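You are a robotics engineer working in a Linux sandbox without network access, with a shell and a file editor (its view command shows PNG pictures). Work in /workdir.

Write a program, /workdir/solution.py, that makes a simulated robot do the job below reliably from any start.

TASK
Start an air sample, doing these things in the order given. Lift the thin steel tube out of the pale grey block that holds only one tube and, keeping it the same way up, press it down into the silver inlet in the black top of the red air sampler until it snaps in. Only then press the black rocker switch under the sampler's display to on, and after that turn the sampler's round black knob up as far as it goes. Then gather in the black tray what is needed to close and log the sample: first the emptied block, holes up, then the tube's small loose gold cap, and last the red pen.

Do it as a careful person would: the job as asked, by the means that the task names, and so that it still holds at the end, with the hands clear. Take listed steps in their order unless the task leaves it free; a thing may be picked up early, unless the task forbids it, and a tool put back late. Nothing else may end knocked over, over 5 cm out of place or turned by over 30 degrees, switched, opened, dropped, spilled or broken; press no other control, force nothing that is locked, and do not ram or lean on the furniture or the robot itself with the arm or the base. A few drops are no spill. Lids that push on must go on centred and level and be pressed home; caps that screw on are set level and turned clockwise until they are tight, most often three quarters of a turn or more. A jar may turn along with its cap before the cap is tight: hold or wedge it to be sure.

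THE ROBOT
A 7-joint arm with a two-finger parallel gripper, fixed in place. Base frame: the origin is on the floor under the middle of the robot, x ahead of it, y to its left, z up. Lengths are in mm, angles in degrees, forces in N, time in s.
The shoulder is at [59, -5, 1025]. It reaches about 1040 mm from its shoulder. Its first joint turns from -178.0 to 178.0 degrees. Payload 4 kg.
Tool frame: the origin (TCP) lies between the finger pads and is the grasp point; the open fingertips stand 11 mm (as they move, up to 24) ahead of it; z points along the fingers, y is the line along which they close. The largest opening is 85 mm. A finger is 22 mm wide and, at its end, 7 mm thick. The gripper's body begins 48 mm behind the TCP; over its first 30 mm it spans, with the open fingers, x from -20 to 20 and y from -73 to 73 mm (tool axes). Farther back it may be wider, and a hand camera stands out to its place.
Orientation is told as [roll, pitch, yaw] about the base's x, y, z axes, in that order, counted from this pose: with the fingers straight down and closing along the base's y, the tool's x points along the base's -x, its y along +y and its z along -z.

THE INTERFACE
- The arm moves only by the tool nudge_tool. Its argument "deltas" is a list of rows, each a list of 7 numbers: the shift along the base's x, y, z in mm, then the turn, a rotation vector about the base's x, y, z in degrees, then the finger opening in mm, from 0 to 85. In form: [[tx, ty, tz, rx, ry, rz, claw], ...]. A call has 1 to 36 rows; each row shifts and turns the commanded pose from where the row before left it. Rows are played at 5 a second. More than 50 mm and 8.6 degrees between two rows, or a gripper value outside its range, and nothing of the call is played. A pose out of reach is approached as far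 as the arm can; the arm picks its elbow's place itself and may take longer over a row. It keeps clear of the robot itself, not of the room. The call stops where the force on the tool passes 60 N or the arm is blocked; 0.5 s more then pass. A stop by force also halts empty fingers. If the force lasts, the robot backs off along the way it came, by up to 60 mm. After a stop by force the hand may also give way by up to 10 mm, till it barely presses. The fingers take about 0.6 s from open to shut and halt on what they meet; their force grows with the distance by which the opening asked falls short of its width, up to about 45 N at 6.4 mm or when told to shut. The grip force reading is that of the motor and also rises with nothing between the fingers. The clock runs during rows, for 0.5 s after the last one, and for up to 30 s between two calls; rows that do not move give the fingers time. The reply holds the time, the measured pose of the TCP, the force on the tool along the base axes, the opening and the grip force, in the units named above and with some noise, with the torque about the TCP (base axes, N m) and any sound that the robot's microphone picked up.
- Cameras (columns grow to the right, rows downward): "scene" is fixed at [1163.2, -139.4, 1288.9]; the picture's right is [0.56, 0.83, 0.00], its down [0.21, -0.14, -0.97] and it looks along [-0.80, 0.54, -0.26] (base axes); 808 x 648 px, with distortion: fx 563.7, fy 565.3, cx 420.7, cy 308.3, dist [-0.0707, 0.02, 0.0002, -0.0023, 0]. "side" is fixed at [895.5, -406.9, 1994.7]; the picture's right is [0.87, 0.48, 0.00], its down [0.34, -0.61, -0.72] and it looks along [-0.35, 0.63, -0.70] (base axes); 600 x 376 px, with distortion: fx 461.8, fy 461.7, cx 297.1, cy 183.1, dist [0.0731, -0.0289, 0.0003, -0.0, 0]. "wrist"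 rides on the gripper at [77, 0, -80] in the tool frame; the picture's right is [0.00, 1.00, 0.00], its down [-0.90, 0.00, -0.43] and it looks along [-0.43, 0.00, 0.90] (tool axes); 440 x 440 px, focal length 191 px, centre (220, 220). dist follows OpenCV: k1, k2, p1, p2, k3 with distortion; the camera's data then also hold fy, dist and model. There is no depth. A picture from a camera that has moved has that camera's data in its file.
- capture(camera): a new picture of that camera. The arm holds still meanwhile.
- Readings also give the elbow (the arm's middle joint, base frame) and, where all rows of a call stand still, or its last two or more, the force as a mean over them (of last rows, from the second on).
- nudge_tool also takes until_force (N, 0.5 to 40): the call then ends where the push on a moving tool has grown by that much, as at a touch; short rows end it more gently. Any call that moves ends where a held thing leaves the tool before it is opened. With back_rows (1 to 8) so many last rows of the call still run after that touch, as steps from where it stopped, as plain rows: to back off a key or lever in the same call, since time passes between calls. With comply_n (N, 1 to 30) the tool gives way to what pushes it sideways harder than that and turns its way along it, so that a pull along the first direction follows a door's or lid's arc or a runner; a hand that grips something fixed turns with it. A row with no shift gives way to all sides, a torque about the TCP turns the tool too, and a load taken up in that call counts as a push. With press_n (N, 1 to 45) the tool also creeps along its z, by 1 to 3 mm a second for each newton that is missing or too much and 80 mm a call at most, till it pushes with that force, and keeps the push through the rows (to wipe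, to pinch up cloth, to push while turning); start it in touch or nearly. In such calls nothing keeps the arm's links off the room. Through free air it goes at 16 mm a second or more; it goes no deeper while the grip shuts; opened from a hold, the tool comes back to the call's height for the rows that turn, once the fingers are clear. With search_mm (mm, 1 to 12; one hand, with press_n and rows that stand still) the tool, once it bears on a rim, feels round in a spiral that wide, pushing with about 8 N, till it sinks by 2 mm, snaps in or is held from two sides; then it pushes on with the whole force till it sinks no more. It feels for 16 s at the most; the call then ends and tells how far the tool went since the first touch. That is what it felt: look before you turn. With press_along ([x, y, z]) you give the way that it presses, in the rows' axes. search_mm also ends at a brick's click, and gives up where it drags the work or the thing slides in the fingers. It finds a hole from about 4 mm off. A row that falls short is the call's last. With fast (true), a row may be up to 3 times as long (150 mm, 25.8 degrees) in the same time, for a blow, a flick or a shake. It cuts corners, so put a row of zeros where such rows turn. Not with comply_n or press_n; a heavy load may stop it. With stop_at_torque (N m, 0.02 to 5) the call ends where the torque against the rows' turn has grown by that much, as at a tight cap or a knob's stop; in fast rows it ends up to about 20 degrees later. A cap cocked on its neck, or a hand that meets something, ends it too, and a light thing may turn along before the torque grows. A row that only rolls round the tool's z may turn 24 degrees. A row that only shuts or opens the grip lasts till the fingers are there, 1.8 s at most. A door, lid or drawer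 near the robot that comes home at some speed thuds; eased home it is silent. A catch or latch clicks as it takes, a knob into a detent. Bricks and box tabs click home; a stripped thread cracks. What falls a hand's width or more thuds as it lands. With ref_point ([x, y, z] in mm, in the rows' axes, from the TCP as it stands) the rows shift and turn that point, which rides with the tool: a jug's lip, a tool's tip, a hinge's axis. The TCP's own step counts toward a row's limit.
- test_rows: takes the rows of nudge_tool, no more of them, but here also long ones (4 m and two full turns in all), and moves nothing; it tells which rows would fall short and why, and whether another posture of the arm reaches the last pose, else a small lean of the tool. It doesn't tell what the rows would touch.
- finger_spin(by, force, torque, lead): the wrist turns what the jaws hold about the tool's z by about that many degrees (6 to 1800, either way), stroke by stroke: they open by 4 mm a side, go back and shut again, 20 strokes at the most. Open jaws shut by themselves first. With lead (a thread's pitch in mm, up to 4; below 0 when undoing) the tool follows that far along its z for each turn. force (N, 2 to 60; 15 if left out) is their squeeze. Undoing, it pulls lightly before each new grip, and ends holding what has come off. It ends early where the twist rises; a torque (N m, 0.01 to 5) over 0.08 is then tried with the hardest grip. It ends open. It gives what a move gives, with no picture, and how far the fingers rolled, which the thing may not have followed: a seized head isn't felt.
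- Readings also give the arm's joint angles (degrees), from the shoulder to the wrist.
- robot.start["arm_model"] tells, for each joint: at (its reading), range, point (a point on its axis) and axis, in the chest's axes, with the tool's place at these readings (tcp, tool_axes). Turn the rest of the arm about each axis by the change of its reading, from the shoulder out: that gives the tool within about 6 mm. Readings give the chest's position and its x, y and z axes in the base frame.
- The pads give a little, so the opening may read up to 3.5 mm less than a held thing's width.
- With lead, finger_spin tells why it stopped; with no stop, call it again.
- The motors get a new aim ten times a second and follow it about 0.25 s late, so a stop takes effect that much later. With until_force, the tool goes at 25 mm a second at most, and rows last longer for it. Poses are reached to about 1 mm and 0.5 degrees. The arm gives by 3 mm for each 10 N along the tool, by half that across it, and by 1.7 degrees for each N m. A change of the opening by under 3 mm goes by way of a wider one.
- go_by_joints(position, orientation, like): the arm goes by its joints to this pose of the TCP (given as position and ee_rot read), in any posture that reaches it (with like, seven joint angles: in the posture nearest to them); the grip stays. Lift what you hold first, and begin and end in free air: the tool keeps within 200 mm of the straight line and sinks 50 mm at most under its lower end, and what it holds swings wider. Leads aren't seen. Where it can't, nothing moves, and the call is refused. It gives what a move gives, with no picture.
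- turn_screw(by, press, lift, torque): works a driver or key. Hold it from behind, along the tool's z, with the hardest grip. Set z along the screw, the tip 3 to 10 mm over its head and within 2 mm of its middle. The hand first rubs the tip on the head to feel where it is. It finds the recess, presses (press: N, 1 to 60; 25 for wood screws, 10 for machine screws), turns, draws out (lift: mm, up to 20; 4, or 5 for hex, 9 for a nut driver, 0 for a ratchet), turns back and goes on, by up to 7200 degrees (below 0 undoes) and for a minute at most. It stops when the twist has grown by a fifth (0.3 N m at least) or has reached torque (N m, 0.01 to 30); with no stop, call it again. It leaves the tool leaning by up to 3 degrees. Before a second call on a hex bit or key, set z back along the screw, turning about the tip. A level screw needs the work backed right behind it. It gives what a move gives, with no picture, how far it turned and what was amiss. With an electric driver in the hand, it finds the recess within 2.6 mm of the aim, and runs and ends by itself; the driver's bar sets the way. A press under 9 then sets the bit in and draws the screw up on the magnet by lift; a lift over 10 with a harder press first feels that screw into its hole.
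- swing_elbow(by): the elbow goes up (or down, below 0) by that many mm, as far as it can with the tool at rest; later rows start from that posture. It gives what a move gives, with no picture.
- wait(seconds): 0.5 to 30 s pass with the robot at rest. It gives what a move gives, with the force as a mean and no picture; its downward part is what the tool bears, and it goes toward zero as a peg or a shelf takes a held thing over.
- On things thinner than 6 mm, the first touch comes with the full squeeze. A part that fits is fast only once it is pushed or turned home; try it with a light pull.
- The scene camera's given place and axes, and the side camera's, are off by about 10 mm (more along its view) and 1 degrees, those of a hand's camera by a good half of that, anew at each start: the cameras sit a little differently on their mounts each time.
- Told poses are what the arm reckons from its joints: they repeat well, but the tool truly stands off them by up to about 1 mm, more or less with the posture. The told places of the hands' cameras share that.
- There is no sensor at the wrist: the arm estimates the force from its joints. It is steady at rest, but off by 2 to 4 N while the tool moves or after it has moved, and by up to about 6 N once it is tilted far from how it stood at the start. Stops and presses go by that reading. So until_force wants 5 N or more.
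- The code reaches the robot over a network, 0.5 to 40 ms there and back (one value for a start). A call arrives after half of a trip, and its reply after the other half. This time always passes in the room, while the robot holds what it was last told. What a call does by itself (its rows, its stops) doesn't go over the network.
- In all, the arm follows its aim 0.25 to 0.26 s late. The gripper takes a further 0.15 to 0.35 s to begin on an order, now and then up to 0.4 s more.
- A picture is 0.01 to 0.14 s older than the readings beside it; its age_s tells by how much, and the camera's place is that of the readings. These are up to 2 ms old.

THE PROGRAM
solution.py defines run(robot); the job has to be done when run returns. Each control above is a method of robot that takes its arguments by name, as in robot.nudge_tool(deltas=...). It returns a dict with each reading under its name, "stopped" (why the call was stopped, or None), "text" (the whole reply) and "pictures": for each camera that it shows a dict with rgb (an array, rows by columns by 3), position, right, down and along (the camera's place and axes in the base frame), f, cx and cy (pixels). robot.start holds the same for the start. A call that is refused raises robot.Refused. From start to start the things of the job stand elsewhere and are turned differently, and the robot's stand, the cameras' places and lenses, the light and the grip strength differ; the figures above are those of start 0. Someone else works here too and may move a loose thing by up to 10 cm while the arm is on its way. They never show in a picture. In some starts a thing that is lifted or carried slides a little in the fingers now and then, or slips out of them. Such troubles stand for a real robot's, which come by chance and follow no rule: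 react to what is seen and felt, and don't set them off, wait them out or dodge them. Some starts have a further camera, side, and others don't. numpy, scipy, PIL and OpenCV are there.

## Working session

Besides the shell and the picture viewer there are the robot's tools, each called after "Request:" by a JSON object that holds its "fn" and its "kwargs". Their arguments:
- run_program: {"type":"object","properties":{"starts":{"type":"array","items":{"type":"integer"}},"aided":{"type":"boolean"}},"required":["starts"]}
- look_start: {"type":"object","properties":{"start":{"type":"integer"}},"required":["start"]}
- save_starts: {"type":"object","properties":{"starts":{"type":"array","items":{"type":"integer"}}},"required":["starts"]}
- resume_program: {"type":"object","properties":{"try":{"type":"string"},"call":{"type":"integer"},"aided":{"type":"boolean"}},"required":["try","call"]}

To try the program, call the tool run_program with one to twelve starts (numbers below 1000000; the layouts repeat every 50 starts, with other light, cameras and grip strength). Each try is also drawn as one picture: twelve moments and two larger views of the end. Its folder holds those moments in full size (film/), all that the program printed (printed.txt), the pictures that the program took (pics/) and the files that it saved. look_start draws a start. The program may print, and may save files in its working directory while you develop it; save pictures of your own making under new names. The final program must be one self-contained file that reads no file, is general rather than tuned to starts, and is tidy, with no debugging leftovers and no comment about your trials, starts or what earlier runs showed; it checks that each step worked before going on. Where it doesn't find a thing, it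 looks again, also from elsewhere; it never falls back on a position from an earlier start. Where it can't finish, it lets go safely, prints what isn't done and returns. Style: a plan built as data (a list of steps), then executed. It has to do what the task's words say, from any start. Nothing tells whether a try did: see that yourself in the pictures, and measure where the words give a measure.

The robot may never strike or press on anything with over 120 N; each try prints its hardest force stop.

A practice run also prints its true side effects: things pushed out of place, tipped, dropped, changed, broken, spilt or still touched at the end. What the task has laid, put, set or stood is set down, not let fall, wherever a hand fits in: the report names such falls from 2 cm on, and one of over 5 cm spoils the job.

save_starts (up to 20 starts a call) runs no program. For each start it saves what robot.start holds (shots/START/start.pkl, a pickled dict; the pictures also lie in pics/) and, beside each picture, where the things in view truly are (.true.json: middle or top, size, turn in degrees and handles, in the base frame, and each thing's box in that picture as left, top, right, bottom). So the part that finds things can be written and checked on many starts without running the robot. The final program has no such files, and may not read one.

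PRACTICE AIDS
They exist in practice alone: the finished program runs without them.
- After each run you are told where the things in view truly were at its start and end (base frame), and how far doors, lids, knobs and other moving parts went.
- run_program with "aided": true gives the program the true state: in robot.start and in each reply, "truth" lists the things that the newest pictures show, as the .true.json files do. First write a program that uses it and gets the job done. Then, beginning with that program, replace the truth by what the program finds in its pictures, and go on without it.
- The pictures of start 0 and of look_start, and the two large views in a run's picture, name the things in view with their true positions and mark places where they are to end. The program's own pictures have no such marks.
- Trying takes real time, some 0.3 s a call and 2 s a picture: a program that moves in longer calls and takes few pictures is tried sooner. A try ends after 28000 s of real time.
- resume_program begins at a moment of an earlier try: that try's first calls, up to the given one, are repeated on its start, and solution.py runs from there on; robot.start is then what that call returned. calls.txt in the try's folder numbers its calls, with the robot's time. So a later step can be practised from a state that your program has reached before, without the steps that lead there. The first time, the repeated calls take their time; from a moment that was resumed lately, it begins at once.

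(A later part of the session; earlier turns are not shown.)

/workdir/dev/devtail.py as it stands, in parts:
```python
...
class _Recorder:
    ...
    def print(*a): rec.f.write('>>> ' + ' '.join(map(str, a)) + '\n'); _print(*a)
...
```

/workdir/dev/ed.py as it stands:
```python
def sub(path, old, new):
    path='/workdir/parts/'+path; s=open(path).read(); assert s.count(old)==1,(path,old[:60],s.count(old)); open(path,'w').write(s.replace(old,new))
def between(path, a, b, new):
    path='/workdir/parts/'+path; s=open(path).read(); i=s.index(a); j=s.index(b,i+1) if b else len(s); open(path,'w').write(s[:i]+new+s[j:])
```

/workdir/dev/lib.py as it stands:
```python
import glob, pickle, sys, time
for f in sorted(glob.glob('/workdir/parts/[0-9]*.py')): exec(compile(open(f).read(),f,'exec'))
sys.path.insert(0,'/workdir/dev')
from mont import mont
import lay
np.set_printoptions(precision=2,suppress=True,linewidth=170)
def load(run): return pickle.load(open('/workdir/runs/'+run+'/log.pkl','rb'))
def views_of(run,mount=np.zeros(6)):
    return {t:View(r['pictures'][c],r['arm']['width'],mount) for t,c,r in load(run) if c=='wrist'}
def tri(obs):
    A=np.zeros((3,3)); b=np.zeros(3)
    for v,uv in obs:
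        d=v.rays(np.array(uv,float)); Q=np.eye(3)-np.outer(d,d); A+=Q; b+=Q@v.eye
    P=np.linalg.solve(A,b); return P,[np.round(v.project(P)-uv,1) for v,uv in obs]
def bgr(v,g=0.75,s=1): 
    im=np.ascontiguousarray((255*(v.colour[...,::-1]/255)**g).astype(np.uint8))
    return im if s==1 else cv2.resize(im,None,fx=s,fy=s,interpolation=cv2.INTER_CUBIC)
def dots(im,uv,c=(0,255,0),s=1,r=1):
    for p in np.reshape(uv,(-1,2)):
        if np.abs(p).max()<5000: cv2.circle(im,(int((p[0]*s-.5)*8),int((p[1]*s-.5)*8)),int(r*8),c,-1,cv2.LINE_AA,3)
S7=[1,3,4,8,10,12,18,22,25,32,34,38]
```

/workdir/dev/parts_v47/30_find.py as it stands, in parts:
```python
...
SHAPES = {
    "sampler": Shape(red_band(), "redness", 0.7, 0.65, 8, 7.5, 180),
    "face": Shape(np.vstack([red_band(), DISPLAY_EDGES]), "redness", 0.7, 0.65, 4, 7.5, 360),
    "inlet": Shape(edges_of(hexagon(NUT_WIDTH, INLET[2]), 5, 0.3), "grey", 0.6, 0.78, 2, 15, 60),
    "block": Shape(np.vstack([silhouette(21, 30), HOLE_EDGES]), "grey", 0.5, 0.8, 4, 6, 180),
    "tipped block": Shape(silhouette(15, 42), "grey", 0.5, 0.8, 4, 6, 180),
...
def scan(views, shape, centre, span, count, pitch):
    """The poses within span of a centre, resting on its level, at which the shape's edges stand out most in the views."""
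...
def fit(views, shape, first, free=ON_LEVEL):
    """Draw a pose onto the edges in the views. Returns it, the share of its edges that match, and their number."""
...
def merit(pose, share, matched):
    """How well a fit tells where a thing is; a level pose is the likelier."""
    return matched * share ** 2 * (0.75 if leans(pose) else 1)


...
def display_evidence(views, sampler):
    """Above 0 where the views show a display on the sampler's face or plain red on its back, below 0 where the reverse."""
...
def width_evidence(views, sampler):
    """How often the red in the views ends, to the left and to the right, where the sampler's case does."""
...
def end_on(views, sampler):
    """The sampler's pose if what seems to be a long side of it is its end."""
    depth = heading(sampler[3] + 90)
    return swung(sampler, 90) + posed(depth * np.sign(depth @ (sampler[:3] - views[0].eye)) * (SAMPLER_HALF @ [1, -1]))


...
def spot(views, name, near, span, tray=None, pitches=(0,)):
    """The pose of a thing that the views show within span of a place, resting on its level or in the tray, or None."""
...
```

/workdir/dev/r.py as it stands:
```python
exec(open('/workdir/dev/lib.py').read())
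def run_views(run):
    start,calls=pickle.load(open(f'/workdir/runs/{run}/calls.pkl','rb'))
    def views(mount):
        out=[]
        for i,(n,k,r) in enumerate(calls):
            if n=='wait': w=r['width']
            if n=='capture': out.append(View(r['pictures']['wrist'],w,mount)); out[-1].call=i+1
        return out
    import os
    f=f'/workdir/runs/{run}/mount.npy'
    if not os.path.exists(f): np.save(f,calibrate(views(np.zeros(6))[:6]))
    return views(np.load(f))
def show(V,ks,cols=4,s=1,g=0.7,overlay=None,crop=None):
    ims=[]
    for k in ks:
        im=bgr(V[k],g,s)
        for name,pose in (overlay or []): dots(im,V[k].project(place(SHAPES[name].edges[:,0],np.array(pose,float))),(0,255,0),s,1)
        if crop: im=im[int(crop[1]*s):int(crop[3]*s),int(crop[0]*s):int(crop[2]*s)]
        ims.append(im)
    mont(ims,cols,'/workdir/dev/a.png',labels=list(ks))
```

```bash
cd /workdir; cat runs/048_start223/printed.txt | head -30; head -c 3500 runs/048_start223/trace.txt; cat > dev/t90.py <<'E'
exec(open('/workdir/dev/r.py').read())
V=run_views('048_start223')
for ks in ([6,7],[7,8],[8,9],[9,10],[10,11],[11,12]):
    vs=[V[k] for k in ks]
    p=spot(vs,'sampler',np.array([469,672,852.]),160)
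    print(ks,[v.call for v in vs],None if p is None else p.round(1))
show(V,range(6,14),cols=4,s=1,overlay=[('sampler',[469,672,852,37,0,0])])
E
python dev/t90.py
```

```text
bring the sampler's controls within reach: the fingers halted at 9 mm, not at 16
The job is done.
== find the things
1 nudge 1 t=1.3 p=[369.9, -8.3, 1140.2] F=[-0.5, 2.8, -3.0] T=[-0.39, -0.06, -0.05] w=85.3 q=[-112, -26, -71, 88, -25, 100, -141]  
2 go_by 0 t=3.1 p=[153.7, -34.1, 1114.0] F=[-0.5, 2.7, 0.4] T=[-0.02, -0.08, 0.08] w=85.3 q=[-120, -6, -73, 107, -5, 112, -161]  
3 go_by 0 t=5.3 p=[215.9, -58.5, 1122.6] F=[1.0, 2.3, -2.0] T=[-0.12, 0.26, 0.03] w=85.3 q=[-94, -4, -59, 99, -6, 107, -131]  
4 go_by 0 t=7.6 p=[292.3, -57.6, 1145.4] F=[-0.1, 0.4, -3.3] T=[-0.09, 0.12, -0.08] w=85.3 q=[-70, -3, -46, 91, -6, 101, -100]  
5 go_by 0 t=9.8 p=[371.4, -25.8, 1181.3] F=[1.8, 2.0, -1.9] T=[-0.33, 0.22, 0.1] w=85.3 q=[-46, -1, -34, 83, -6, 96, -70]  
6 go_by 0 t=12.1 p=[441.1, 36.5, 1229.6] F=[1.3, 1.8, -1.5] T=[-0.39, 0.0, -0.03] w=85.3 q=[-38, 1, -39, 74, -6, 90, -40]  
7 go_by 0 t=14.7 p=[488.6, 126.3, 1287.3] F=[0.3, 1.4, -3.0] T=[-0.1, -0.08, 0.05] w=85.3 q=[4, 2, -8, 67, -7, 84, -10]  
8 go_by 0 t=16.5 p=[388.8, -28.9, 1279.7] F=[-0.1, 0.5, -2.3] T=[-0.15, -0.22, -0.02] w=85.3 q=[-4, -18, 1, 86, 1, 80, 0]  
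10 picture 0
12 nudge 7 t=19.6 p=[330.2, 188.9, 1279.9] F=[0.2, -0.3, -0.1] T=[0.1, 0.09, -0.05] w=85.3 q=[11, -18, -12, 85, -9, 81, 10]  
14 picture 1
15 go_by 0 t=22.4 p=[239.4, 177.8, 1123.7] F=[1.1, 2.1, -2.4] T=[-0.3, 0.21, 0.0] w=85.3 q=[14, -1, -16, 96, -12, 96, 8]  
16 go_by 0 t=23.9 p=[130.3, 130.0, 1097.7] F=[-0.4, 2.6, -2.1] T=[-0.15, 0.18, 0.26] w=85.3 q=[18, 16, -18, 106, -14, 112, 6]  
17 go_by 0 t=25.6 p=[-10.6, 207.6, 1104.2] F=[-0.7, 1.2, 0.5] T=[0.02, -0.02, 0.18] w=85.3 q=[28, -4, -29, 114, -33, 98, 12]  
18 go_by 0 t=27.2 p=[73.6, 282.9, 1135.5] F=[0.2, -1.1, -2.5] T=[0.28, 0.09, 0.01] w=85.3 q=[51, -7, -6, 102, -27, 88, 5]  
19 go_by 0 t=28.9 p=[165.7, 347.0, 1217.3] F=[2.7, 0.7, -1.0] T=[0.07, 0.35, 0.23] w=85.3 q=[72, -9, 16, 91, -22, 79, -1]  
20 go_by 0 t=30.9 p=[264.7, 385.9, 1325.1] F=[2.1, 1.6, -1.1] T=[-0.03, 0.28, 0.21] w=85.3 q=[101, -13, 44, 80, -14, 68, -9]  
21 go_by 0 t=33.0 p=[173.2, 310.1, 1280.3] F=[1.5, 1.1, -2.2] T=[0.04, 0.33, 0.16] w=85.3 q=[100, -19, 16, 86, 13, 81, -13]  
23 picture 2
24 go_by 0 t=36.0 p=[223.3, 359.6, 1264.8] F=[0.2, 1.4, 0.8] T=[-0.16, -0.01, -0.16] w=85.3 q=[80, -19, 12, 97, 1, 57, -7]  
25 go_by 0 t=38.0 p=[311.4, 364.5, 1263.0] F=[2.2, 1.0, -0.8] T=[0.22, 0.05, 0.15] w=85.3 q=[65, -19, 11, 108, -7, 33, -4]  
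26 go_by 0 t=39.2 p=[168.6, 405.4, 1280.2] F=[2.8, 2.6, 0.3] T=[-0.29, 0.32, 0.19] w=85.3 q=[73, -22, -1, 106, -2, 37, 1]  
28 picture 3
30 nudge 8 t=42.4 p=[381.8, 269.9, 1280.7] F=[2.9, 0.4, 0.1] T=[0.01, 0.21, 0.19] w=85.3 q=[51, -22, 6, 106, 9, 38, -8]  
32 picture 4
34 nudge 8 t=45.6 p=[478.3, 35.3, 1280.0] F=[1.8, 1.2, -0.1] T=[-0.11, 0.17, -0.08] w=85.3 q=[29, -23, 13, 107, 20, 39, -18]  
36 picture 5
37 nudge 2 t=57.9 p=[478.6, 36.2, 1279.9] F=[0.1, 0.4, -1.9] T=[-0.09, -0.06, 0.06] w=40.5 q=[28, -23, 12, 107, 20, 39, -18]  
   sampler=[465.1, 674.1, 852.0, 75.7, 0.0, 0.0] tray=[523.4, 223.3, 852.0, 125.4, 0.0, 0.0] block=[149.8, 680.8, 852.0, 245.1, 0.0, 0.0] cap=[262.2, 516.1, 852.0, 29.8, 0.0, 0.0] pen=[321.4, 415.8, 852.0, 176.2, 0.0, 0.0]
== bring the sampler's controls within reach
39 nudge 13 t=63.5 p=[483.6, 401.7, 1179.1] F=[3.2, 0.1, 0.0] T=[0.17, 0.32, 0.38] w=40.5 q=[151, -54, 85, 88, 10, 43, 50]  
41 picture 6
42 go_by 0 t=68.3 p=[667.1, 308.6, 1214.4] F=[1.8, 1.4, -1.2] T=[0.1, 0.05, 0.01] w=40.5 q=[144, -43, 94, 86, 31, 24, 61]  
43 go_by 0 t=70.3 p=[629.7, 200.1, 1567.0] F=[1.3, -2.1, -0.9] T=[-0.16, -0.1, 0.14] w=40.5 q=[120, -33, 7[6, 7] [41, 55] [464.9 673.6 852.   75.1   0.    0. ]
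[7, 8] [55, 75] None
[8, 9] [75, 84] [432.1 672.9 852.  126.2   0.    0. ]
[9, 10] [84, 102] [431.6 673.4 852.  126.6   0.    0. ]
[10, 11] [102, 110] [431.3 673.5 852.  127.2   0.    0. ]
[11, 12] [110, 119] None
```

View /workdir/dev/a.png

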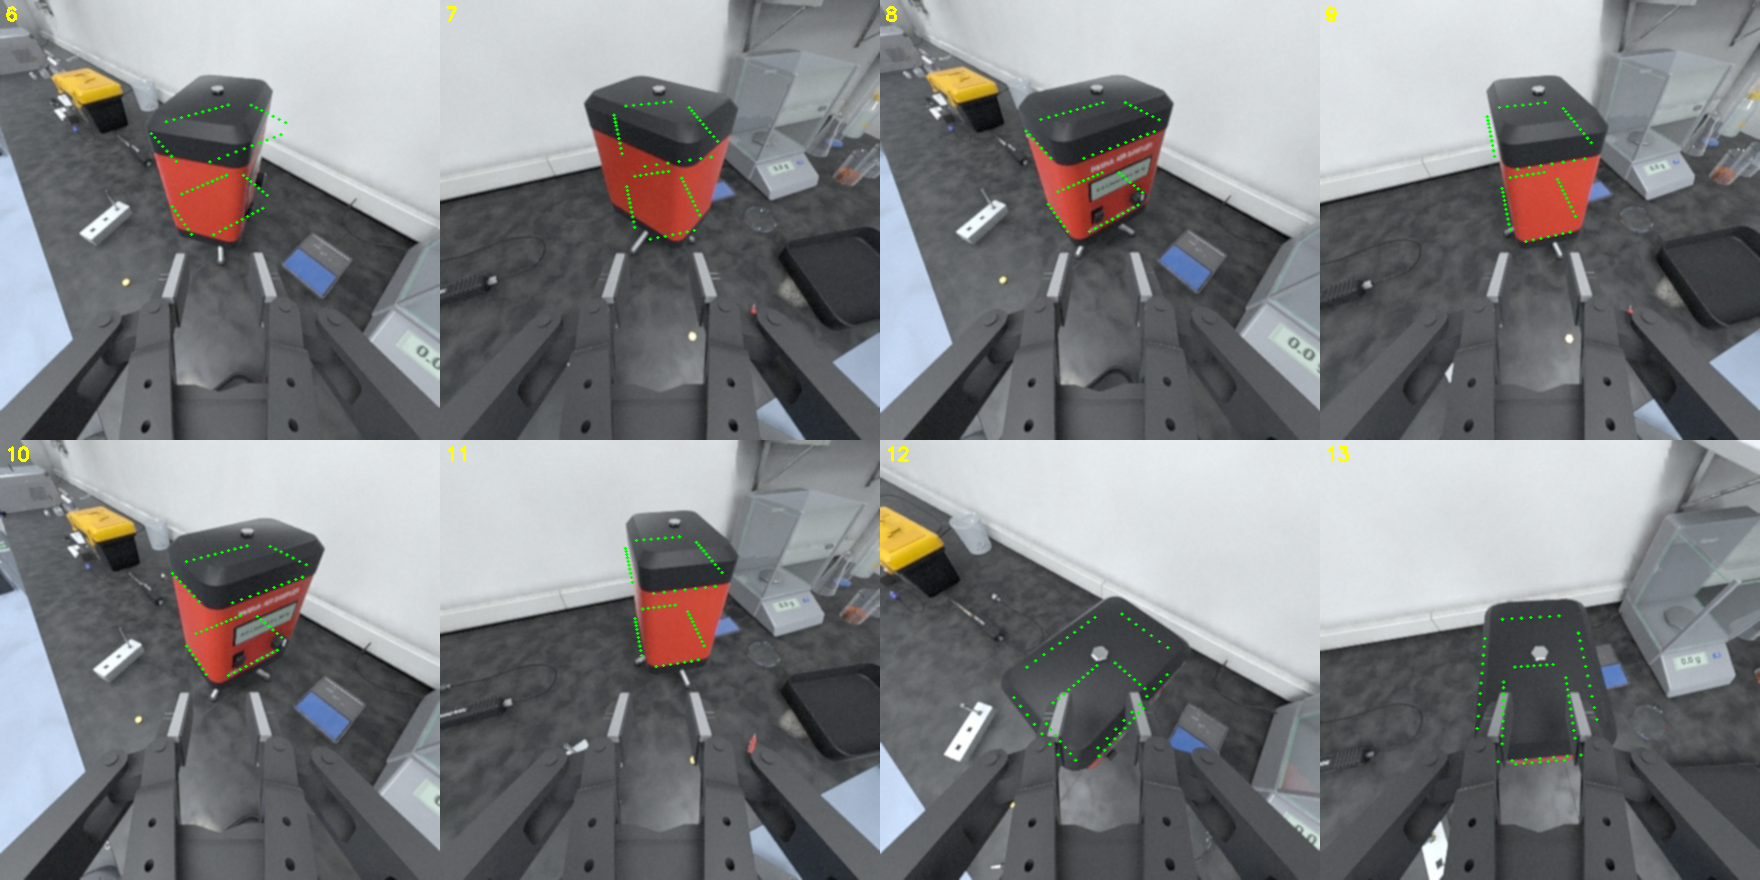

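```bash
cd /workdir; grep -n -v "go_by" runs/048_start223/trace.txt | sed -n 18,80p | cut -c1-190; cat parts/60_ways*
```

```text
52:61 nudge 2 t=103.3 p=[443.2, 592.0, 1296.6] F=[1.6, 1.2, -0.9] T=[0.09, 0.25, 0.23] w=36.5 q=[47, 23, 0, 56, -29, 53, 35]  
53:-- nut_way (np.float64(-38.51607172496142), 0, 55, array([465.05187142, 674.0838669 , 852.        ,  75.66021665,
54:         0.        ,   0.        ]), 90)
55:62 nudge 21 t=108.2 p=[462.7, 663.6, 1224.8] F=[3.0, -0.5, -0.8] T=[0.26, 0.33, 0.44] w=36.5 q=[50, 32, -1, 54, -28, 45, 36]  
56:63 nudge 12 t=111.5 p=[462.4, 663.8, 1211.9] F=[2.0, 2.2, 2.4] T=[-0.26, 0.23, 0.23] w=36.5 q=[50, 32, -2, 57, -29, 42, 37]  stopped in row 12: the force on the tool changed by as much as
57:64 nudge 1 t=112.2 p=[461.8, 662.7, 1212.1] F=[3.1, -1.2, 0.7] T=[0.26, 0.45, 0.38] w=36.5 q=[50, 32, -1, 56, -27, 44, 35]  
58:65 nudge 2 t=113.7 p=[461.9, 663.0, 1213.1] F=[0.8, -0.8, 1.1] T=[0.04, 0.08, 0.11] w=15.7 q=[50, 32, -1, 55, -27, 44, 35]  
59:66 nudge 36 t=121.4 p=[461.0, 679.4, 1214.8] F=[7.0, -3.1, -0.7] T=[0.24, 0.49, 0.22] w=15.7 q=[74, 33, 23, 55, -9, 40, -2]  
60:67 nudge 23 t=126.5 p=[465.2, 660.4, 1212.8] F=[-1.8, -3.2, 0.7] T=[0.02, 0.18, 0.11] w=15.7 q=[85, 36, 38, 53, -1, 45, -26]  
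61:68 nudge 2 t=127.9 p=[466.6, 661.8, 1212.3] F=[1.6, -1.9, -1.7] T=[0.26, -0.1, 0.3] w=36.5 q=[85, 37, 38, 52, -1, 46, -26]  
62:69 nudge 13 t=131.0 p=[407.7, 617.1, 1294.8] F=[2.2, 0.2, -1.5] T=[0.02, 0.08, 0.03] w=36.5 q=[93, 28, 42, 52, 3, 56, -27]  
67:75 picture 8
75:84 picture 9
83:92 nudge 2 t=175.0 p=[401.6, 604.3, 1307.0] F=[2.4, 1.1, 0.9] T=[-0.05, 0.27, 0.17] w=36.5 q=[57, 24, -1, 47, -6, 62, 9]  
84:-- nut_way (np.float64(-30.0), 300, 48, array([465.05187142, 674.0838669 , 852.        ,  75.66021665,
85:         0.        ,   0.        ]), 90)
86:93 nudge 21 t=179.8 p=[428.9, 665.2, 1227.2] F=[1.3, -0.2, -1.6] T=[0.11, -0.01, 0.11] w=36.5 q=[58, 32, -2, 48, -6, 52, 9]  
87:94 nudge 12 t=182.7 p=[429.2, 665.5, 1213.1] F=[2.0, 1.5, 1.2] T=[0.17, 0.14, 0.14] w=36.5 q=[58, 31, -2, 52, -6, 49, 9]  
88:95 nudge 1 t=183.4 p=[429.2, 665.5, 1213.3] F=[1.1, 2.0, -1.2] T=[0.02, 0.05, 0.0] w=36.5 q=[58, 32, -2, 51, -6, 50, 9]  
89:96 nudge 2 t=184.8 p=[429.2, 665.5, 1214.6] F=[1.8, 1.7, -1.3] T=[0.09, 0.0, 0.21] w=8.9 q=[58, 32, -2, 51, -6, 50, 9]  
90:97 nudge 2 t=186.1 p=[429.2, 665.5, 1214.6] F=[1.8, 1.3, -1.4] T=[0.17, 0.04, 0.17] w=35.9 q=[58, 32, -2, 51, -6, 50, 9]  
91:98 nudge 13 t=189.2 p=[401.4, 604.0, 1305.2] F=[2.2, 1.2, -0.2] T=[-0.16, 0.28, 0.19] w=35.9 q=[56, 24, -2, 47, -6, 62, 9]  
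92:>>> bring the sampler's controls within reach: the fingers halted at 9 mm, not at 16
93:100 nudge 7 t=191.3 p=[458.7, 402.7, 1180.5] F=[1.3, 1.4, 0.3] T=[0.01, 0.24, 0.25] w=35.9 q=[-21, 33, -60, 88, -40, 51, 88]  
94:102 picture 10
101:110 picture 11
102:   tray=[523.4, 223.3, 852.0, 125.4, 0.0, 0.0] block=[149.8, 680.8, 852.0, 245.1, 0.0, 0.0] cap=[262.2, 516.1, 852.0, 29.8, 0.0, 0.0] pen=[321.4, 415.8, 852.0, 176.2, 0.0, 0.0] sampler=[
103:== press the tube into the inlet
111:119 picture 12
116:125 picture 13
124:133 nudge 2 t=249.8 p=[151.9, 614.6, 954.2] F=[1.8, 0.1, -0.1] T=[0.21, 0.33, 0.29] w=40.0 q=[46, 51, -52, 128, -17, -61, 43]  
125:-- tube_way (70, 0, 0, 0.5, 0)
126:135 picture 14
127:136 nudge 21 t=255.7 p=[166.6, 713.2, 924.6] F=[1.7, 1.7, -0.3] T=[0.05, 0.1, 0.11] w=40.0 q=[51, 58, -48, 109, -16, -52, 47]  
128:137 nudge 2 t=257.6 p=[166.7, 713.2, 924.8] F=[2.4, 0.9, -0.1] T=[0.1, 0.21, 0.24] w=5.9 q=[51, 58, -48, 109, -16, -52, 47]  
129:138 nudge 5 t=259.3 p=[166.9, 713.2, 970.2] F=[0.9, 0.7, -1.8] T=[0.31, 0.18, -0.16] w=5.9 q=[50, 52, -49, 108, -21, -47, 49]  
130:139 nudge 20 t=263.9 p=[469.2, 660.4, 1300.4] F=[1.6, 1.6, -2.9] T=[0.34, -0.11, 0.09] w=5.9 q=[31, 32, -51, 65, -119, -29, 141]  
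131:140 nudge 2 t=264.8 p=[469.6, 660.3, 1295.3] F=[2.9, 1.3, -1.8] T=[0.07, -0.02, 0.23] w=5.9 q=[32, 32, -50, 66, -119, -28, 140]  
132:141 nudge 30 t=270.1 p=[470.3, 661.7, 1265.2] F=[3.0, 4.4, 0.4] T=[0.04, 0.0, 0.02] w=5.9 q=[34, 30, -44, 71, -115, -22, 133] ['heard: snap'] stopped in row 24: the force on the tool cha
133:142 nudge 2 t=271.4 p=[469.2, 660.3, 1265.0] F=[1.4, 0.4, -1.5] T=[0.23, 0.06, 0.07] w=20.0 q=[33, 30, -44, 72, -116, -22, 133]  
134:143 nudge 8 t=273.5 p=[411.5, 565.5, 1289.3] F=[2.1, 1.4, -2.6] T=[0.38, 0.05, -0.06] w=20.0 q=[16, 15, -55, 88, -125, -18, 134]  
135:145 picture 15
136:   tray=[523.4, 223.3, 852.0, 125.4, 0.0, 0.0] block=[150.0, 680.8, 852.0, 245.1, 0.0, 0.0] cap=[262.2, 516.1, 852.0, 29.8, 0.0, 0.0] pen=[321.4, 415.8, 852.0, 176.2, 0.0, 0.0] sampler=[
137:== press the switch to on
144:152 nudge 2 t=291.3 p=[561.7, 455.4, 1070.9] F=[0.9, 1.5, -0.9] T=[0.1, 0.2, 0.05] w=0.0 q=[19, 58, 0, 36, -61, 97, -63]  
145:-- rocker_way (-75, 30, 80)
146:154 picture 16
147:155 nudge 22 t=297.5 p=[506.0, 538.1, 1038.8] F=[0.9, -0.1, -2.2] T=[0.36, 0.16, 0.17] w=0.0 q=[27, 56, -1, 48, -61, 85, -60]  
148:156 nudge 11 t=300.2 p=[497.9, 549.6, 1038.5] F=[2.5, 0.1, -1.1] T=[0.26, 0.25, 0.19] w=0.0 q=[28, 56, -1, 49, -61, 84, -60]  
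149:157 nudge 1 t=300.9 p=[496.8, 551.9, 1038.8] F=[1.9, -0.2, -0.3] T=[0.11, 0.07, 0.1] w=0.0 q=[28, 56, -1, 49, -61, 83, -60]  
150:158 nudge 2 t=301.9 p=[495.7, 552.8, 1038.4] F=[2.8, 1.7, 0.0] T=[-0.06, 0.22, 0.24] w=0.0 q=[29, 55, -1, 49, -61, 83, -60] ['heard: click'] 
151:159 nudge 11 t=304.6 p=[561.9, 455.2, 1072.7] F=[0.4, 1.8, -1.8] T=[0.0, 0.32, 0.2] w=0.0 q=[19, 58, -1, 36, -59, 97, -64]  
152:   tray=[523.4, 223.3, 852.0, 125.4, 0.0, 0.0] block=[150.0, 680.8, 852.0, 245.1, 0.0, 0.0] cap=[262.2, 516.1, 852.0, 29.8, 0.0, 0.0] pen=[321.4, 415.8, 852.0, 176.2, 0.0, 0.0] sampler=[
153:== turn the knob up
158:164 nudge 2 t=319.6 p=[568.6, 503.5, 1026.4] F=[2.1, -0.2, -0.5] T=[0.14, 0.13, 0.33] w=48.3 q=[42, 50, 24, 103, -135, 82, 57]  
159:-- knob_way (0, 55, 64, 80)
160:166 picture 17
161:167 nudge 23 t=325.8 p=[555.4, 604.2, 1027.0] F=[1.5, 0.2, -0.4] T=[0.04, 0.04, 0.14] w=48.3 q=[49, 53, 19, 94, -144, 71, 58]  
162:169 picture 18
163:170 nudge 2 t=328.4 p=[555.6, 603.8, 1026.3] F=[1.9, 0.5, -1.1] T=[0.2, -0.01, 0.22] w=34.0 q=[49, 53, 20, 95, -144, 71, 58]  
164:171 nudge 13 t=331.6 p=[561.1, 607.6, 1037.2] F=[2.8, 0.7, 3.2] T=[-0.1, -0.04, -0.27] w=34.0 q=[46, 55, 29, 38, -63, 75, -68]  
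165:172 nudge 2 t=332.9 p=[559.7, 607.6, 1036.1] F=[1.2, 1.7, -0.6] T=[-0.13, 0.19, 0.03] w=48.9 q=[46, 55, 28, 38, -63, 75, -67]  
166:173 nudge 13 t=336.4 p=[555.6, 603.4, 1026.7] F=[2.9, 1.3, -1.1] T=[0.29, 0.05, 0.48] w=48.9 q=[49, 52, 18, 95, -144, 70, 59]  
# ---------------------------------------------------------------- ways to handle the things
#
# A way is a start pose and the stretches that follow it, worked out from the things' poses and a few choices.
# The lists of choices hold the easiest first.

Way = namedtuple("Way", "start stretches")
TUBE_GRIP = 64.0
TUBES = ("tube", "seated tube", *STRAY_TUBES)

# height: of the fingertips above the thing's underside; period: of its symmetry; spots: where along it it may be
# gripped; leans and skews: how far the hand may be turned off it, about a level and an upright axis, since it lines
# up with the fingers; slots: its possible places in the tray, as (x, y, yaw).
Item = namedtuple("Item", "width height period spots openings leans skews slots", defaults=((0,), (0,), ()))
ITEMS = {
    "block": Item(42, 8.0, 180, (0, 25, -25), (62, 51), leans=(0, 12, -12, 22, -22),
                  slots=[(0, 32, 0), (0, -32, 0), (58, 0, 90), (-58, 0, 90)]),
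    "tipped block": Item(30, 22.0, 180, (0, 25, -25), (50, 39)),
    "upturned block": Item(42, 8.0, 180, (0, 25, -25), (62, 51)),
    "cap": Item(11, 2.5, 60, (0, 7, -7), (36, 20), skews=(0, 28), slots=[(x, 0, yaw) for x in (90, -90, 45, -45) for yaw in (30, 0)]),
    "pen": Item(10, 2.0, 180, (14, -8, 36, -28, 56), (32, 19),
                slots=[(0, y, 0) for y in (38, -38, 55, -55)] + [(x, 0, 90) for x in (15, -15, 60, -60)]),
    "lying tube": Item(TUBE_WIDTH, 0.3, 180, (8, -15, 30), (30, 18), skews=(0, 30, -30, 55, -55),
                       slots=[(0, 0, yaw) for yaw in range(0, 180, 30)]),
}


class Grip(namedtuple("Grip", "side tilt lean skew spot opening")):
    @property
    def point(self):
        return heading(self.side % 180) * self.spot


def ranked(cost, *options):
    return sorted(itertools.product(*options), key=lambda choice: cost(*choice))


def outward(point):
    return bearing(point[:3] - SHOULDER)


def stepped_back(tool, back, up):
    return tool.shifted(Z * up - unit(flat(tool.axes[:, 2])) * back)


def fingertips_at(point, azimuth, tilt, opening):
    """The tool with the lowest edge of its fingertips at a point."""
    axes = aim(azimuth, tilt)
    return Tool(point + axes @ [11, 0, -fingertip(opening)], axes)


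def pinch(azimuth, tilt, width, height):
    """The tool gripping a low thing that stands at the origin, with its fingertips at a height."""
    return fingertips_at(Z * height + heading(azimuth) * (19 * np.sin(np.radians(tilt)) ** 2 - 11), azimuth, tilt, width)


def on_face(tool, control, sampler):
    """A tool pose given over a control as if the sampler's face were level, in the base frame."""
    return Tool(FACE @ tool.at + control, FACE @ tool.axes).placed(sampler)


def seating(things, held, at_inlet, rise, lifted):
    """The stretches that take the tube on to the inlet, seat it and leave it; held is the tool's pose on the tube."""
    inlet = place(INLET, things["sampler"])
    seat = held.placed(posed(inlet, outward(inlet) + at_inlet))
    above, load = seat.shifted(Z * 35), (np.linspace(0 * Z, Z * TUBE_LENGTH, 6) - held.at) @ held.axes
    via = Tool(at_height(above.at + rise * (lifted[-1].at - above.at), above.at[2] + 10), above.axes)
    return [Stretch([*lifted, via, above], TUBE_WIDTH, 14, TUBES, load),
            Stretch([seat], TUBE_WIDTH, 2, TUBES),
            Stretch([stepped_back(seat, 110, 25)], 40, 2, TUBES)]


def tube_way(things, tilt, at_foot, at_inlet, rise, away):
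    """Grip the upright tube from the side, carry it upright and seat it."""
    foot, lift = (things["standing tube"][:3], 15) if "standing tube" in things else (place(TUBE_FOOT, things["block"]), 45)
    held = Tool(Z * TUBE_GRIP, aim(0, tilt)).backed(6)
    grasp = held.placed(posed(foot, outward(foot) + at_foot))
    clear = grasp.shifted(Z * (lift + 10) + heading(bearing(foot - things["sampler"][:3])) * away)
    return Way(stepped_back(grasp, 100, 30), [
        Stretch([grasp], 40, 2, TUBES),
        Stretch([grasp.shifted(Z * lift)], TUBE_WIDTH, 2, TUBES),
        *seating(things, held, at_inlet, rise, [clear, clear.shifted(Z * (60 - lift))])])


TUBE_CHOICES = ranked(lambda tilt, at_foot, at_inlet, rise, away: 2 * abs(tilt - 72) + abs(at_foot) + abs(at_inlet) + 30 * rise + away,
                      (70, 80, 60, 50), (0, 20, -20, 40, -40, 60, -60), (0, 20, -20), (0.5, 0.75, 1, 1.2), (0, 70))


def lying_tube_way(things, tilt, at_inlet, rise, away):
    """Pinch the lying tube from above, raise it with its gold end down and seat it."""
    pose, sampler = things["lying tube"], things["sampler"]
    held = Tool(Z * TUBE_GRIP, aim(0, tilt)).backed(fingertip(TUBE_WIDTH) - 3.2 + 11 * abs(np.cos(np.radians(tilt))))
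    grasp = held.turned(Y, 91, 0 * Z).shifted([-TUBE_LENGTH / 2, 0, 5]).placed(pose)
    clear = grasp.shifted(Z * 80 + heading(bearing(pose - sampler)) * away)
    turned = clear.turned(Z, wrap(outward(sampler) + at_inlet - pose[3]), clear.at).shifted(Z * 40)
    return Way(grasp.backed(105), [
        Stretch([grasp], 26, 0, TUBES),
        Stretch([grasp.shifted(Z * 70)], TUBE_WIDTH, 0, TUBES),
        *seating(things, held, at_inlet, rise, [clear, turned])])


LYING_TUBE_CHOICES = ranked(lambda tilt, at_inlet, rise, away: 3 * abs(tilt - 86) + abs(at_inlet) + 30 * rise + away / 5,
                            (86, 78, 70, 94, 102), (0, 25, -25), (0.6, 1, 1.3), (0, 80))


def off_nut(tool, room):
    return [tool.shifted(Z * 10), tool.shifted(Z * 30).backed(room)]


def nut_way(things, swing, flat_side, tilt, home, room):
    """Grip the nut of the inlet by two of its flats and walk the sampler round, rocking it onto one foot at a time."""
    sampler, own = things["sampler"], ["body", "seated tube"]
    azimuth, count = sampler[3] + flat_side, int(abs(swing) / 10) + 1
    grasp = fingertips_at(place(INLET - Z * 6, sampler) + heading(azimuth) * 3, azimuth, tilt, NUT_WIDTH)
    held, walk, stride = grasp.within(sampler), [grasp], swing / count

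    def pivoted(leg):
        return posed(place((heading(leg) - heading(leg + stride)) * FOOT_RADIUS, sampler), sampler[3] + stride)

    for _ in range(count):
        leg = min(LEGS, key=lambda leg: np.linalg.norm(pivoted(leg)[:2] - home[:2]))
        foot = place(heading(leg) * FOOT_RADIUS, sampler)
        rocked = walk[-1].turned(heading(sampler[3] + leg + 90), 2, foot)
        sampler = pivoted(leg)
        walk += [rocked, rocked.turned(Z, stride, foot), held.placed(sampler)]
    over, start = off_nut(grasp, room)
    return Way(start, [Stretch(poses, 36, 2, own) for poses in ([over, grasp], walk, off_nut(walk[-1], room))])


def nut_choices(sampler, swing, home):
    def cost(part, flat_side, tilt, _, room):
        return 3 * abs(swing - part) + abs(wrap(sampler[3] + flat_side + part / 2 - outward(sampler))) + abs(tilt - 55) - room / 2

    return ranked(cost, {np.clip(swing, -most, most) for most in (90, 60, 30, 15)}, range(0, 360, 60), (55, 60, 48), [home], (90, 55))


def rocker_way(things, azimuth, tilt, room):
    """Push the upper end of the rocker in with the shut fingertips."""
    def at_depth(height):
        edge = Y * (7 + 7 * abs(np.cos(np.radians(azimuth))))
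        return on_face(fingertips_at(edge + Z * height, azimuth, tilt, 0), ROCKER, things["sampler"])

    return Way(at_depth(24 + room / 2).backed(30 + room / 2), [
        Stretch([at_depth(24)], 0, 4), Stretch([at_depth(9)], 0, 4, ["rocker"]), Stretch([at_depth(24)], 0, 4, ["rocker"])])


ROCKER_CHOICES = ranked(lambda azimuth, tilt, room: abs(azimuth + 90) / 3 + abs(tilt - 30) - room / 4,
                        range(-195, 16, 15), (15, 30, 45, 55, 63, 70, 75), (80, 10))


def knob_grip(things, azimuth, tilt):
    return on_face(pinch(azimuth, tilt, KNOB_WIDTH, 4.5 + tilt / 22), KNOB, things["sampler"])


def knob_way(things, azimuth, tilt, stroke, room):
    """Reach round the knob and go through one clockwise stroke."""
    arc = [knob_grip(things, azimuth - angle, tilt) for angle in np.linspace(0, stroke, stroke // 5 + 1)]
    out = heading(things["sampler"][3] - 90) * (10 + room / 2)
    return Way(arc[0].backed(45 + room / 4).shifted(out), [
        Stretch([arc[0].backed(30), arc[0]], 48, 2, ["knob"]),
        Stretch(arc, 48, 2, ["knob"])])


KNOB_CHOICES = ranked(lambda azimuth, tilt, stroke, room: tilt / 3 - stroke - room / 4,
                      range(-180, 180, 12), (0, 20, 40, 55, 65, 72, 78, 84), (95, 64, 38, 24), (80, 0))


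def in_slot(tray, name, slot, end):
    yaw = tray[3] + slot[2] + end
    return posed(place([*slot[:2], TRAY_FLOOR], tray) - heading(yaw) * box_of(name)[:, 0].mean(), yaw)


def lies_in(tray, name, pose):
    return np.all(np.abs(local(place(corners_of(box_of(name)), pose), tray)[:, :2]) < TRAY_HALF)


def holding(name, grip):
    """The tool's pose in the frame of a thing that it holds."""
    return pinch(grip.side, grip.tilt, ITEMS[name].width, ITEMS[name].height).shifted(grip.point)


def pick_way(things, name, grip):
    """Grip a thing from above and lift it."""
    item = ITEMS[name]
    grasp = holding(name, grip).turned(heading(grip.side), grip.lean, Z * 15).turned(Z, grip.skew, grip.point)
    grasp = grasp.shifted(Z * 0.4 * abs(grip.lean)).placed(things[name])
    return Way(grasp.backed(105), [
        Stretch([grasp], grip.opening + 0.6 * abs(grip.skew), min(1.5 - item.height * 0.1, item.height - 0.5)),
        Stretch([grasp.shifted(Z * (72 + abs(grip.lean) / 2))], item.width, 1, [name])])


def grips_for(room, name, worst=np.inf):
    """The grips, up to some awkwardness, for which there is room round a thing."""
    item = ITEMS[name]
    options = itertools.product(range(0, 360, item.period), (0, 18, 36, 50), item.leans, item.skews, item.spots, item.openings)
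    grips = [grip for grip in itertools.starmap(Grip, options) if awkwardness(name, grip) <= worst]
    return [grip for grip in grips if room.admits(*pick_way(room.things, name, grip))]


def awkwardness(name, grip):
    item = ITEMS[name]
    off_middle = (item.spots.index(grip.spot) + 1) // 2
    return grip.tilt + 4 * abs(grip.lean) + 2 * abs(grip.skew) + 23 * off_middle + 2 * (item.openings[0] - grip.opening)


def carry_way(things, name, grip, hover, release, pull, dip=0):
    """Pick a thing up, carry it, bent toward the robot by pull and lower by dip away from the tray, and let go of it."""
    start, (reach, lift) = pick_way(things, name, grip)
    held, width = holding(name, grip), ITEMS[name].width
    load, lifted = (box_points(box_of(name), 12) - held.at) @ held.axes, lift.poses[-1]
    via = lifted.shifted((0.3 - pull / 700) * (hover[0].at - lifted.at) - heading(outward(things[name])) * pull)
    path = glide([lifted, via, hover[0]], 29, 6.9)
    beside_tray = (np.abs(local(path.carries(load), things["tray"])[..., :2]) - TRAY_HALF).max(-1).min(-1)
    lifted, *onward = map(Tool, path.at - np.outer(np.clip(beside_tray - 35, 0, dip), Z), path.axes)
    return Way(start, [
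        reach,
        lift._replace(poses=[lifted]),
        Stretch([*onward, *hover[1:]], width, 12, [name], load),
        Stretch([release], width + 14, 3, [name], load + Z @ release.axes * 2),
        Stretch([release.backed(110)], width + 14, 3, [name])])


def gather_way(things, name, grip, slot, end, pull, dip):
    release = holding(name, grip).placed(in_slot(things["tray"], name, slot, end))
    return carry_way(things, name, grip, [release.shifted(Z * 70)], release, pull, dip)


def gather_choices(room, name):
    """The choices for a thing, by how little the hand leans and turns and how much room it has."""
    item, pose, tray = ITEMS[name], room.things[name], room.things["tray"]
    to_thing, to_tray = outward(pose), outward(tray)
    others = [local(room.things[other][:3], tray)[:2] for other in (room.things.keys() & ITEMS) - {name}]
    end_first = 90 * np.argmax(np.abs(local(pose[:3], tray)[:2]) - TRAY_HALF)  # the yaw at which it crosses the rim lengthwise
    drawbacks = {slot: 2 * rank + 25 * (name == "block" and slot[2] != end_first)
                 + sum(max(60 - np.linalg.norm(other - slot[:2]), 0) for other in others) for rank, slot in enumerate(item.slots)}

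    def cost(_, grip, slot, end, pull, dip):
        first, last = pose[3] + grip.side, tray[3] + slot[2] + end + grip.side
        turning = abs(wrap(first - to_thing)) + abs(wrap(last - to_tray)) + abs(wrap(last - first))
        return turning / 8 + awkwardness(name, grip) + drawbacks[slot] + pull / 4 - dip / 3

    return ranked(cost, [name], grips_for(room, name), item.slots, range(0, 360, item.period), (0, 70, 140, 210), (44, 0))


def from_robot(tool, distance):
    """The poses that lead to one from the robot's side."""
    return [tool.shifted(-heading(outward(tool.at)) * distance), tool]


def roll_way(things, name, grip, home, yaw, pull):
    """Stand the tipped block on a long edge, past its balance, so that it rolls holes up onto its old place."""
    _, half, top = box_of(name)[1]
    edge = home[:3] - heading(yaw + 90) * top / 2
    level = holding(name, grip).placed(posed(edge - heading(yaw + 90) * half, yaw))
    release = level.turned(heading(yaw), -bearing([top / 2, half]) - 11, edge).shifted(Z * 2)
    return carry_way(things, name, grip, [*from_robot(level.shifted(Z * 70), pull), release.shifted(Z * 45)], release, pull)


def home_way(things, name, grip, home, yaw, pull):
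    """Take a thing back to its old place."""
    release = holding(name, grip).placed(posed(home[:3] + Z * 2, yaw))
    return carry_way(things, name, grip, from_robot(release.shifted(Z * 70), pull), release, pull)


def home_choices(room, name, home, yaws):
    """The choices that take a thing to its old place, turned to one of some yaws, the earlier ones first."""
    return ranked(lambda _, grip, __, yaw, pull: awkwardness(name, grip) + 8 * yaws.index(yaw) + pull / 4,
                  [name], grips_for(room, name), [home], yaws, (0, 100, 200))


def flip_way(things, name, grip, swing):
    """Turn the upturned block over its end, past its balance, so that it comes down holes up where it lay."""
    (half, _, top), pose = box_of(name)[1], things[name]
    ahead = heading(pose[3] + grip.side + swing)
    edge = pose[:3] + ahead * half
    level = holding(name, grip).placed(posed(edge + ahead * half - Z * top, pose[3] + swing + 180))
    release = level.turned(np.cross(ahead, Z), 90 + bearing([half, top / 2]) + 11, edge).shifted(Z * 3)
    raised = holding(name, grip).placed(pose).shifted(Z * 130)
    return carry_way(things, name, grip, [raised, release.shifted(Z * 70)], release, 0)


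FLIP_CHOICES = [("upturned block", Grip(side, tilt, 0, 0, spot, opening), swing)
                for tilt in (50, 36) for opening in (62, 51) for side, spot in ((0, -30), (180, 30)) for swing in (8, -8)]


def drag_way(things, name, shift, side, tilt, lean):
    """Rest the shut fingertips on top of a thing and draw it along."""
    top, pose = Z * box_of(name)[1, 2], things[name]
    touch = fingertips_at(top - heading(side) * 11 * (tilt == 0), side, tilt, 0).turned(heading(side), lean, top).placed(pose)
    load = (place(box_points(box_of(name), 5) + 3 * Z, pose) - touch.at) @ touch.axes
    return Way(touch.backed(105), [
        Stretch([touch], 0, 0.5, [name]),
        Stretch([touch.shifted(shift)], 0, 0.5, [name], load),
        Stretch([touch.shifted(shift).backed(60)], 0, 0.5, [name])])


def drag_choices(room, name):
    """The choices that draw a thing to where there is room for an easy grip."""
    pose = room.things[name]
    shifts = [heading(outward(pose) + aside) * length for length in (35, 70) for aside in (0, 45, -45, 90, -90, 135, -135, 180)]
    hands = ranked(lambda side, tilt, lean: tilt + 2 * abs(lean) + abs(wrap(pose[3] + side - outward(pose))) / 8,
                   range(0, 360, 90), (0, 18, 36), (0, 20, -20, 35, -35))
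    return ((name, shift, *hand) for shift in shifts if grips_for(room.having(name, pose + posed(shift)), name, 18) for hand in hands)


def survey_poses(stations):
    return [Tool(at_height(SHOULDER + heading(azimuth) * radius, z), aim(azimuth, tilt)) for azimuth, radius, z, tilt in stations]


SURVEYS = [survey_poses([(-5, 330, 1280, 32), (35, 330, 1280, 32), (70, 330, 1280, 32),
                         (75, 420, 1280, 58), (40, 420, 1280, 58), (5, 420, 1280, 58)]),
           survey_poses([(-40, 400, 1200, 40), (-5, 400, 1130, 45), (25, 400, 1130, 45), (55, 400, 1130, 45),
                         (85, 430, 1200, 55), (105, 430, 1280, 50)])]


def lookouts(name, pose):
    """Tool poses from which a thing and its surroundings show, from different sides."""
    if name == "sampler":
        height, stations = 200, [(35, 65, 300), (-35, 65, 300), (15, 50, 330), (-15, 50, 330), (50, 70, 260), (-50, 70, 260)]
    elif name == "inlet":
        height, stations = INLET[2], [(25, 55, 110), (-25, 55, 110), (0, 65, 130), (40, 65, 130), (-40, 65, 130)]
    else:
        height, stations = 0, [(25, 35, 230), (-25, 35, 230), (0, 15, 200), (50, 45, 200), (-50, 45, 200), (0, 50, 280)]
    return [Tool(pose[:3] + Z * height, aim(outward(pose) + aside, tilt)).backed(distance) for aside, tilt, distance in stations]
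```

```bash
cd /workdir; cat > dev/t90.py <<'E'
exec(open('/workdir/dev/r.py').read())
V=run_views('048_start223')
sh=SHAPES['sampler']
for ks in ([8,9],[10,11]):
  for near in ([469,672,852.],[432,673,852.]):
    vs=[V[k] for k in ks]
    print(ks,near)
    for first in list(scan(vs,sh,np.array(near),160,4,0))+[np.array([469,672,852,37,0,0.])]:
        f=fit(vs,sh,first); print('   ',first.round(0)[:4],f[0].round(1)[:4],round(f[1],2),f[2],'merit',round(merit(*f),1),'w',width_evidence(vs,f[0]),'disp',round(display_evidence(vs,f[0]),2), 'endon',end_on(vs,f[0]).round(0)[:4])
E
python dev/t90.py; ls dev/t8*.py; grep -l width_evidence dev/*.py
```

```text
[8, 9] [469, 672, 852.0]
    [437. 672. 852. 128.] [432.1 672.9 852.  126.2] 0.78 42 merit 25.4 w 3 disp 0.69 endon [456. 690. 852. 216.]
    [493. 600. 852. 128.] [490.4 598.  852.  129.5] 0.31 20 merit 1.9 w 0 disp 0.23 endon [513. 617. 852. 220.]
    [405. 744. 852.  52.] [394.2 772.6 852.   38.1] 0.09 4 merit 0.0 w 0 disp 0.76 endon [376. 796. 852. 128.]
    [509. 696. 852.  38.] [510.2 694.6 852.   35.7] 0.31 15 merit 1.5 w 1 disp 0.35 endon [493. 719. 852. 126.]
    [469. 672. 852.  37.] [472.4 667.5 852.   37.5] 0.96 46 merit 42.2 w 4 disp 0.58 endon [454. 691. 852. 128.]
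[8, 9] [432, 673, 852.0]
    [432. 673. 852. 128.] [432.2 672.8 852.  126.2] 0.78 42 merit 25.4 w 3 disp 0.69 endon [456. 690. 852. 216.]
    [512. 609. 852.  22.] [512.9 615.7 852.   38.2] 0.25 17 merit 1.1 w 0 disp 0.06 endon [495. 639. 852. 128.]
    [504. 689. 852.  38.] [502.3 690.5 852.   37.7] 0.33 16 merit 1.8 w 1 disp 0.34 endon [484. 714. 852. 128.]
    [408. 745. 852.  52.] [388.6 763.1 852.   39. ] 0.24 11 merit 0.6 w -1 disp 0.76 endon [370. 786. 852. 129.]
    [469. 672. 852.  37.] [472.4 667.5 852.   37.5] 0.96 46 merit 42.2 w 4 disp 0.58 endon [454. 691. 852. 128.]
[10, 11] [469, 672, 852.0]
    [437. 672. 852. 128.] [431.3 673.5 852.  127.2] 0.78 42 merit 25.4 w 3 disp 0.77 endon [455. 691. 852. 217.]
    [509. 616. 852.  22.] [507.2 626.1 852.   41.8] 0.31 20 merit 1.9 w 0 disp 0.22 endon [487. 648. 852. 132.]
    [509. 696. 852.  38.] [510.  694.9 852.   37.1] 0.34 23 merit 2.6 w 1 disp 0.26 endon [492. 718. 852. 127.]
    [405. 752. 852.  52.] [404.6 762.1 852.   37.4] 0.17 8 merit 0.2 w 0 disp 0.71 endon [387. 786. 852. 127.]
    [469. 672. 852.  37.] [473.2 666.7 852.   37.8] 0.85 58 merit 42.2 w 4 disp 0.48 endon [455. 690. 852. 128.]
[10, 11] [432, 673, 852.0]
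    [472. 665. 852.  38.] [473.1 666.7 852.   37.9] 0.85 58 merit 42.2 w 4 disp 0.48 endon [455. 690. 852. 128.]
    [400. 705. 852. 135.] [408.7 715.5 852.  118.6] 0.35 19 merit 2.4 w 0 disp -0.22 endon [435. 730. 852. 209.]
    [496. 593. 852. 128.] [501.6 586.9 852.  131.6] 0.25 16 merit 1.0 w 0 disp 0.04 endon [524. 607. 852. 222.]
    [400. 617. 852.  30.] [397.6 613.3 852.   33.8] 0.34 10 merit 1.2 w 1 disp -0.17 endon [381. 638. 852. 124.]
    [469. 672. 852.  37.] [473.2 666.7 852.   37.8] 0.85 58 merit 42.2 w 4 disp 0.48 endon [455. 690. 852. 128.]
dev/t8.py
dev/e25.py
dev/e26.py
dev/e27.py
dev/t90.py
```

```bash
cd /workdir; cat dev/e26.py; echo ------; cat dev/e27.py; echo -----; cat dev/e28.py; ls runs | wc -l; ls runs | tail -60 | tr '\n' ' '; ls runs/048_start223; cat dev/lib.py | head -40
```

```text
exec(open('/workdir/dev/ed.py').read())
between('30_find.py','def display_evidence(','def width_evidence(','''def display_evidence(views, sampler):
    """Above 0 where the views show a display on the sampler's face or plain red on its back, below 0 where the reverse."""
    evidence = 0.0
    for view, (pose, sign) in itertools.product(views, [(sampler, 1), (swung(sampler, 180), -1)]):
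        points = place(DISPLAY + np.outer(np.linspace(-50, 50, 11), X), pose)
        pixels, squareness = view.project(points), unit(view.eye - points[5]) @ heading(pose[3] - 90)
        evidence += sign * max(squareness - 0.15, 0) * np.mean((1 - 2 * shows_red(view, pixels)) * view.shows(pixels))
    return evidence


''')
sub('30_find.py','''VAGUE = (*STRAY_TUBES, *BLOCKS[1:], "glaring cap")''','''VAGUE = ("sampler", *STRAY_TUBES, *BLOCKS[1:], "glaring cap")''')
sub('30_find.py','''        fits[0] = max(fits[0], fit(views, shape, end_on(views, fits[0][0])), key=lambda found: width_evidence(views, found[0]))
''','''        rivals = [fits[0], fit(views, shape, end_on(views, fits[0][0]))]
        fits.insert(0, max(rivals, key=lambda found: width_evidence(views, found[0])))
''')
------
exec(open('/workdir/dev/ed.py').read())
sub('30_find.py','''max(squareness - 0.15, 0)''','''max(squareness, 0)''')
sub('30_find.py','''VAGUE = ("sampler", *STRAY_TUBES''','''VAGUE = (*STRAY_TUBES''')
sub('30_find.py','''        rivals = [fits[0], fit(views, shape, end_on(views, fits[0][0]))]
        fits.insert(0, max(rivals, key=lambda found: width_evidence(views, found[0])))
''','''        rival = fit(views, shape, end_on(views, fits[0][0]))
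        if width_evidence(views, rival[0]) > width_evidence(views, fits[0][0]) + 1:
            fits = [rival]
''')
-----
exec(open('/workdir/dev/ed.py').read())
sub('30_find.py','''    "sampler": display_evidence,''','''    "sampler": lambda views, pose: display_evidence(views, pose) - 0.12,''')
sub('30_find.py','''VAGUE = (*STRAY_TUBES''','''VAGUE = ("sampler", *STRAY_TUBES''')
260
040_start185 041_start12 041_start17 041_start20 041_start28 041_start30 041_start33 041_start5 041_start9 042_start0 042_start12 042_start26 042_start30 043_start0 043_start12 043_start19 043_start26 043_start33 043_start7 044_start137 044_start138 044_start139 044_start186 044_start187 044_start188 044_start189 044_start200 044_start201 044_start202 044_start203 044_start204 045_start138 045_start203 045_start205 045_start206 045_start207 045_start208 045_start209 045_start210 045_start211 045_start212 045_start213 045_start214 046_start14 046_start3 046_start38 047_start14 047_start29 048_start215 048_start216 048_start217 048_start218 048_start219 048_start220 048_start221 048_start222 048_start223 048_start224 048_start225 048_start226 calls.pkl
calls.txt
film
film.png
mount.npy
pics
printed.txt
solution.py
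trace.txt
import glob, pickle, sys, time
for f in sorted(glob.glob('/workdir/parts/[0-9]*.py')): exec(compile(open(f).read(),f,'exec'))
sys.path.insert(0,'/workdir/dev')
from mont import mont
import lay
np.set_printoptions(precision=2,suppress=True,linewidth=170)
def load(run): return pickle.load(open('/workdir/runs/'+run+'/log.pkl','rb'))
def views_of(run,mount=np.zeros(6)):
    return {t:View(r['pictures'][c],r['arm']['width'],mount) for t,c,r in load(run) if c=='wrist'}
def tri(obs):
    A=np.zeros((3,3)); b=np.zeros(3)
    for v,uv in obs:
        d=v.rays(np.array(uv,float)); Q=np.eye(3)-np.outer(d,d); A+=Q; b+=Q@v.eye
    P=np.linalg.solve(A,b); return P,[np.round(v.project(P)-uv,1) for v,uv in obs]
def bgr(v,g=0.75,s=1): 
    im=np.ascontiguousarray((255*(v.colour[...,::-1]/255)**g).astype(np.uint8))
    return im if s==1 else cv2.resize(im,None,fx=s,fy=s,interpolation=cv2.INTER_CUBIC)
def dots(im,uv,c=(0,255,0),s=1,r=1):
    for p in np.reshape(uv,(-1,2)):
        if np.abs(p).max()<5000: cv2.circle(im,(int((p[0]*s-.5)*8),int((p[1]*s-.5)*8)),int(r*8),c,-1,cv2.LINE_AA,3)
S7=[1,3,4,8,10,12,18,22,25,32,34,38]
```

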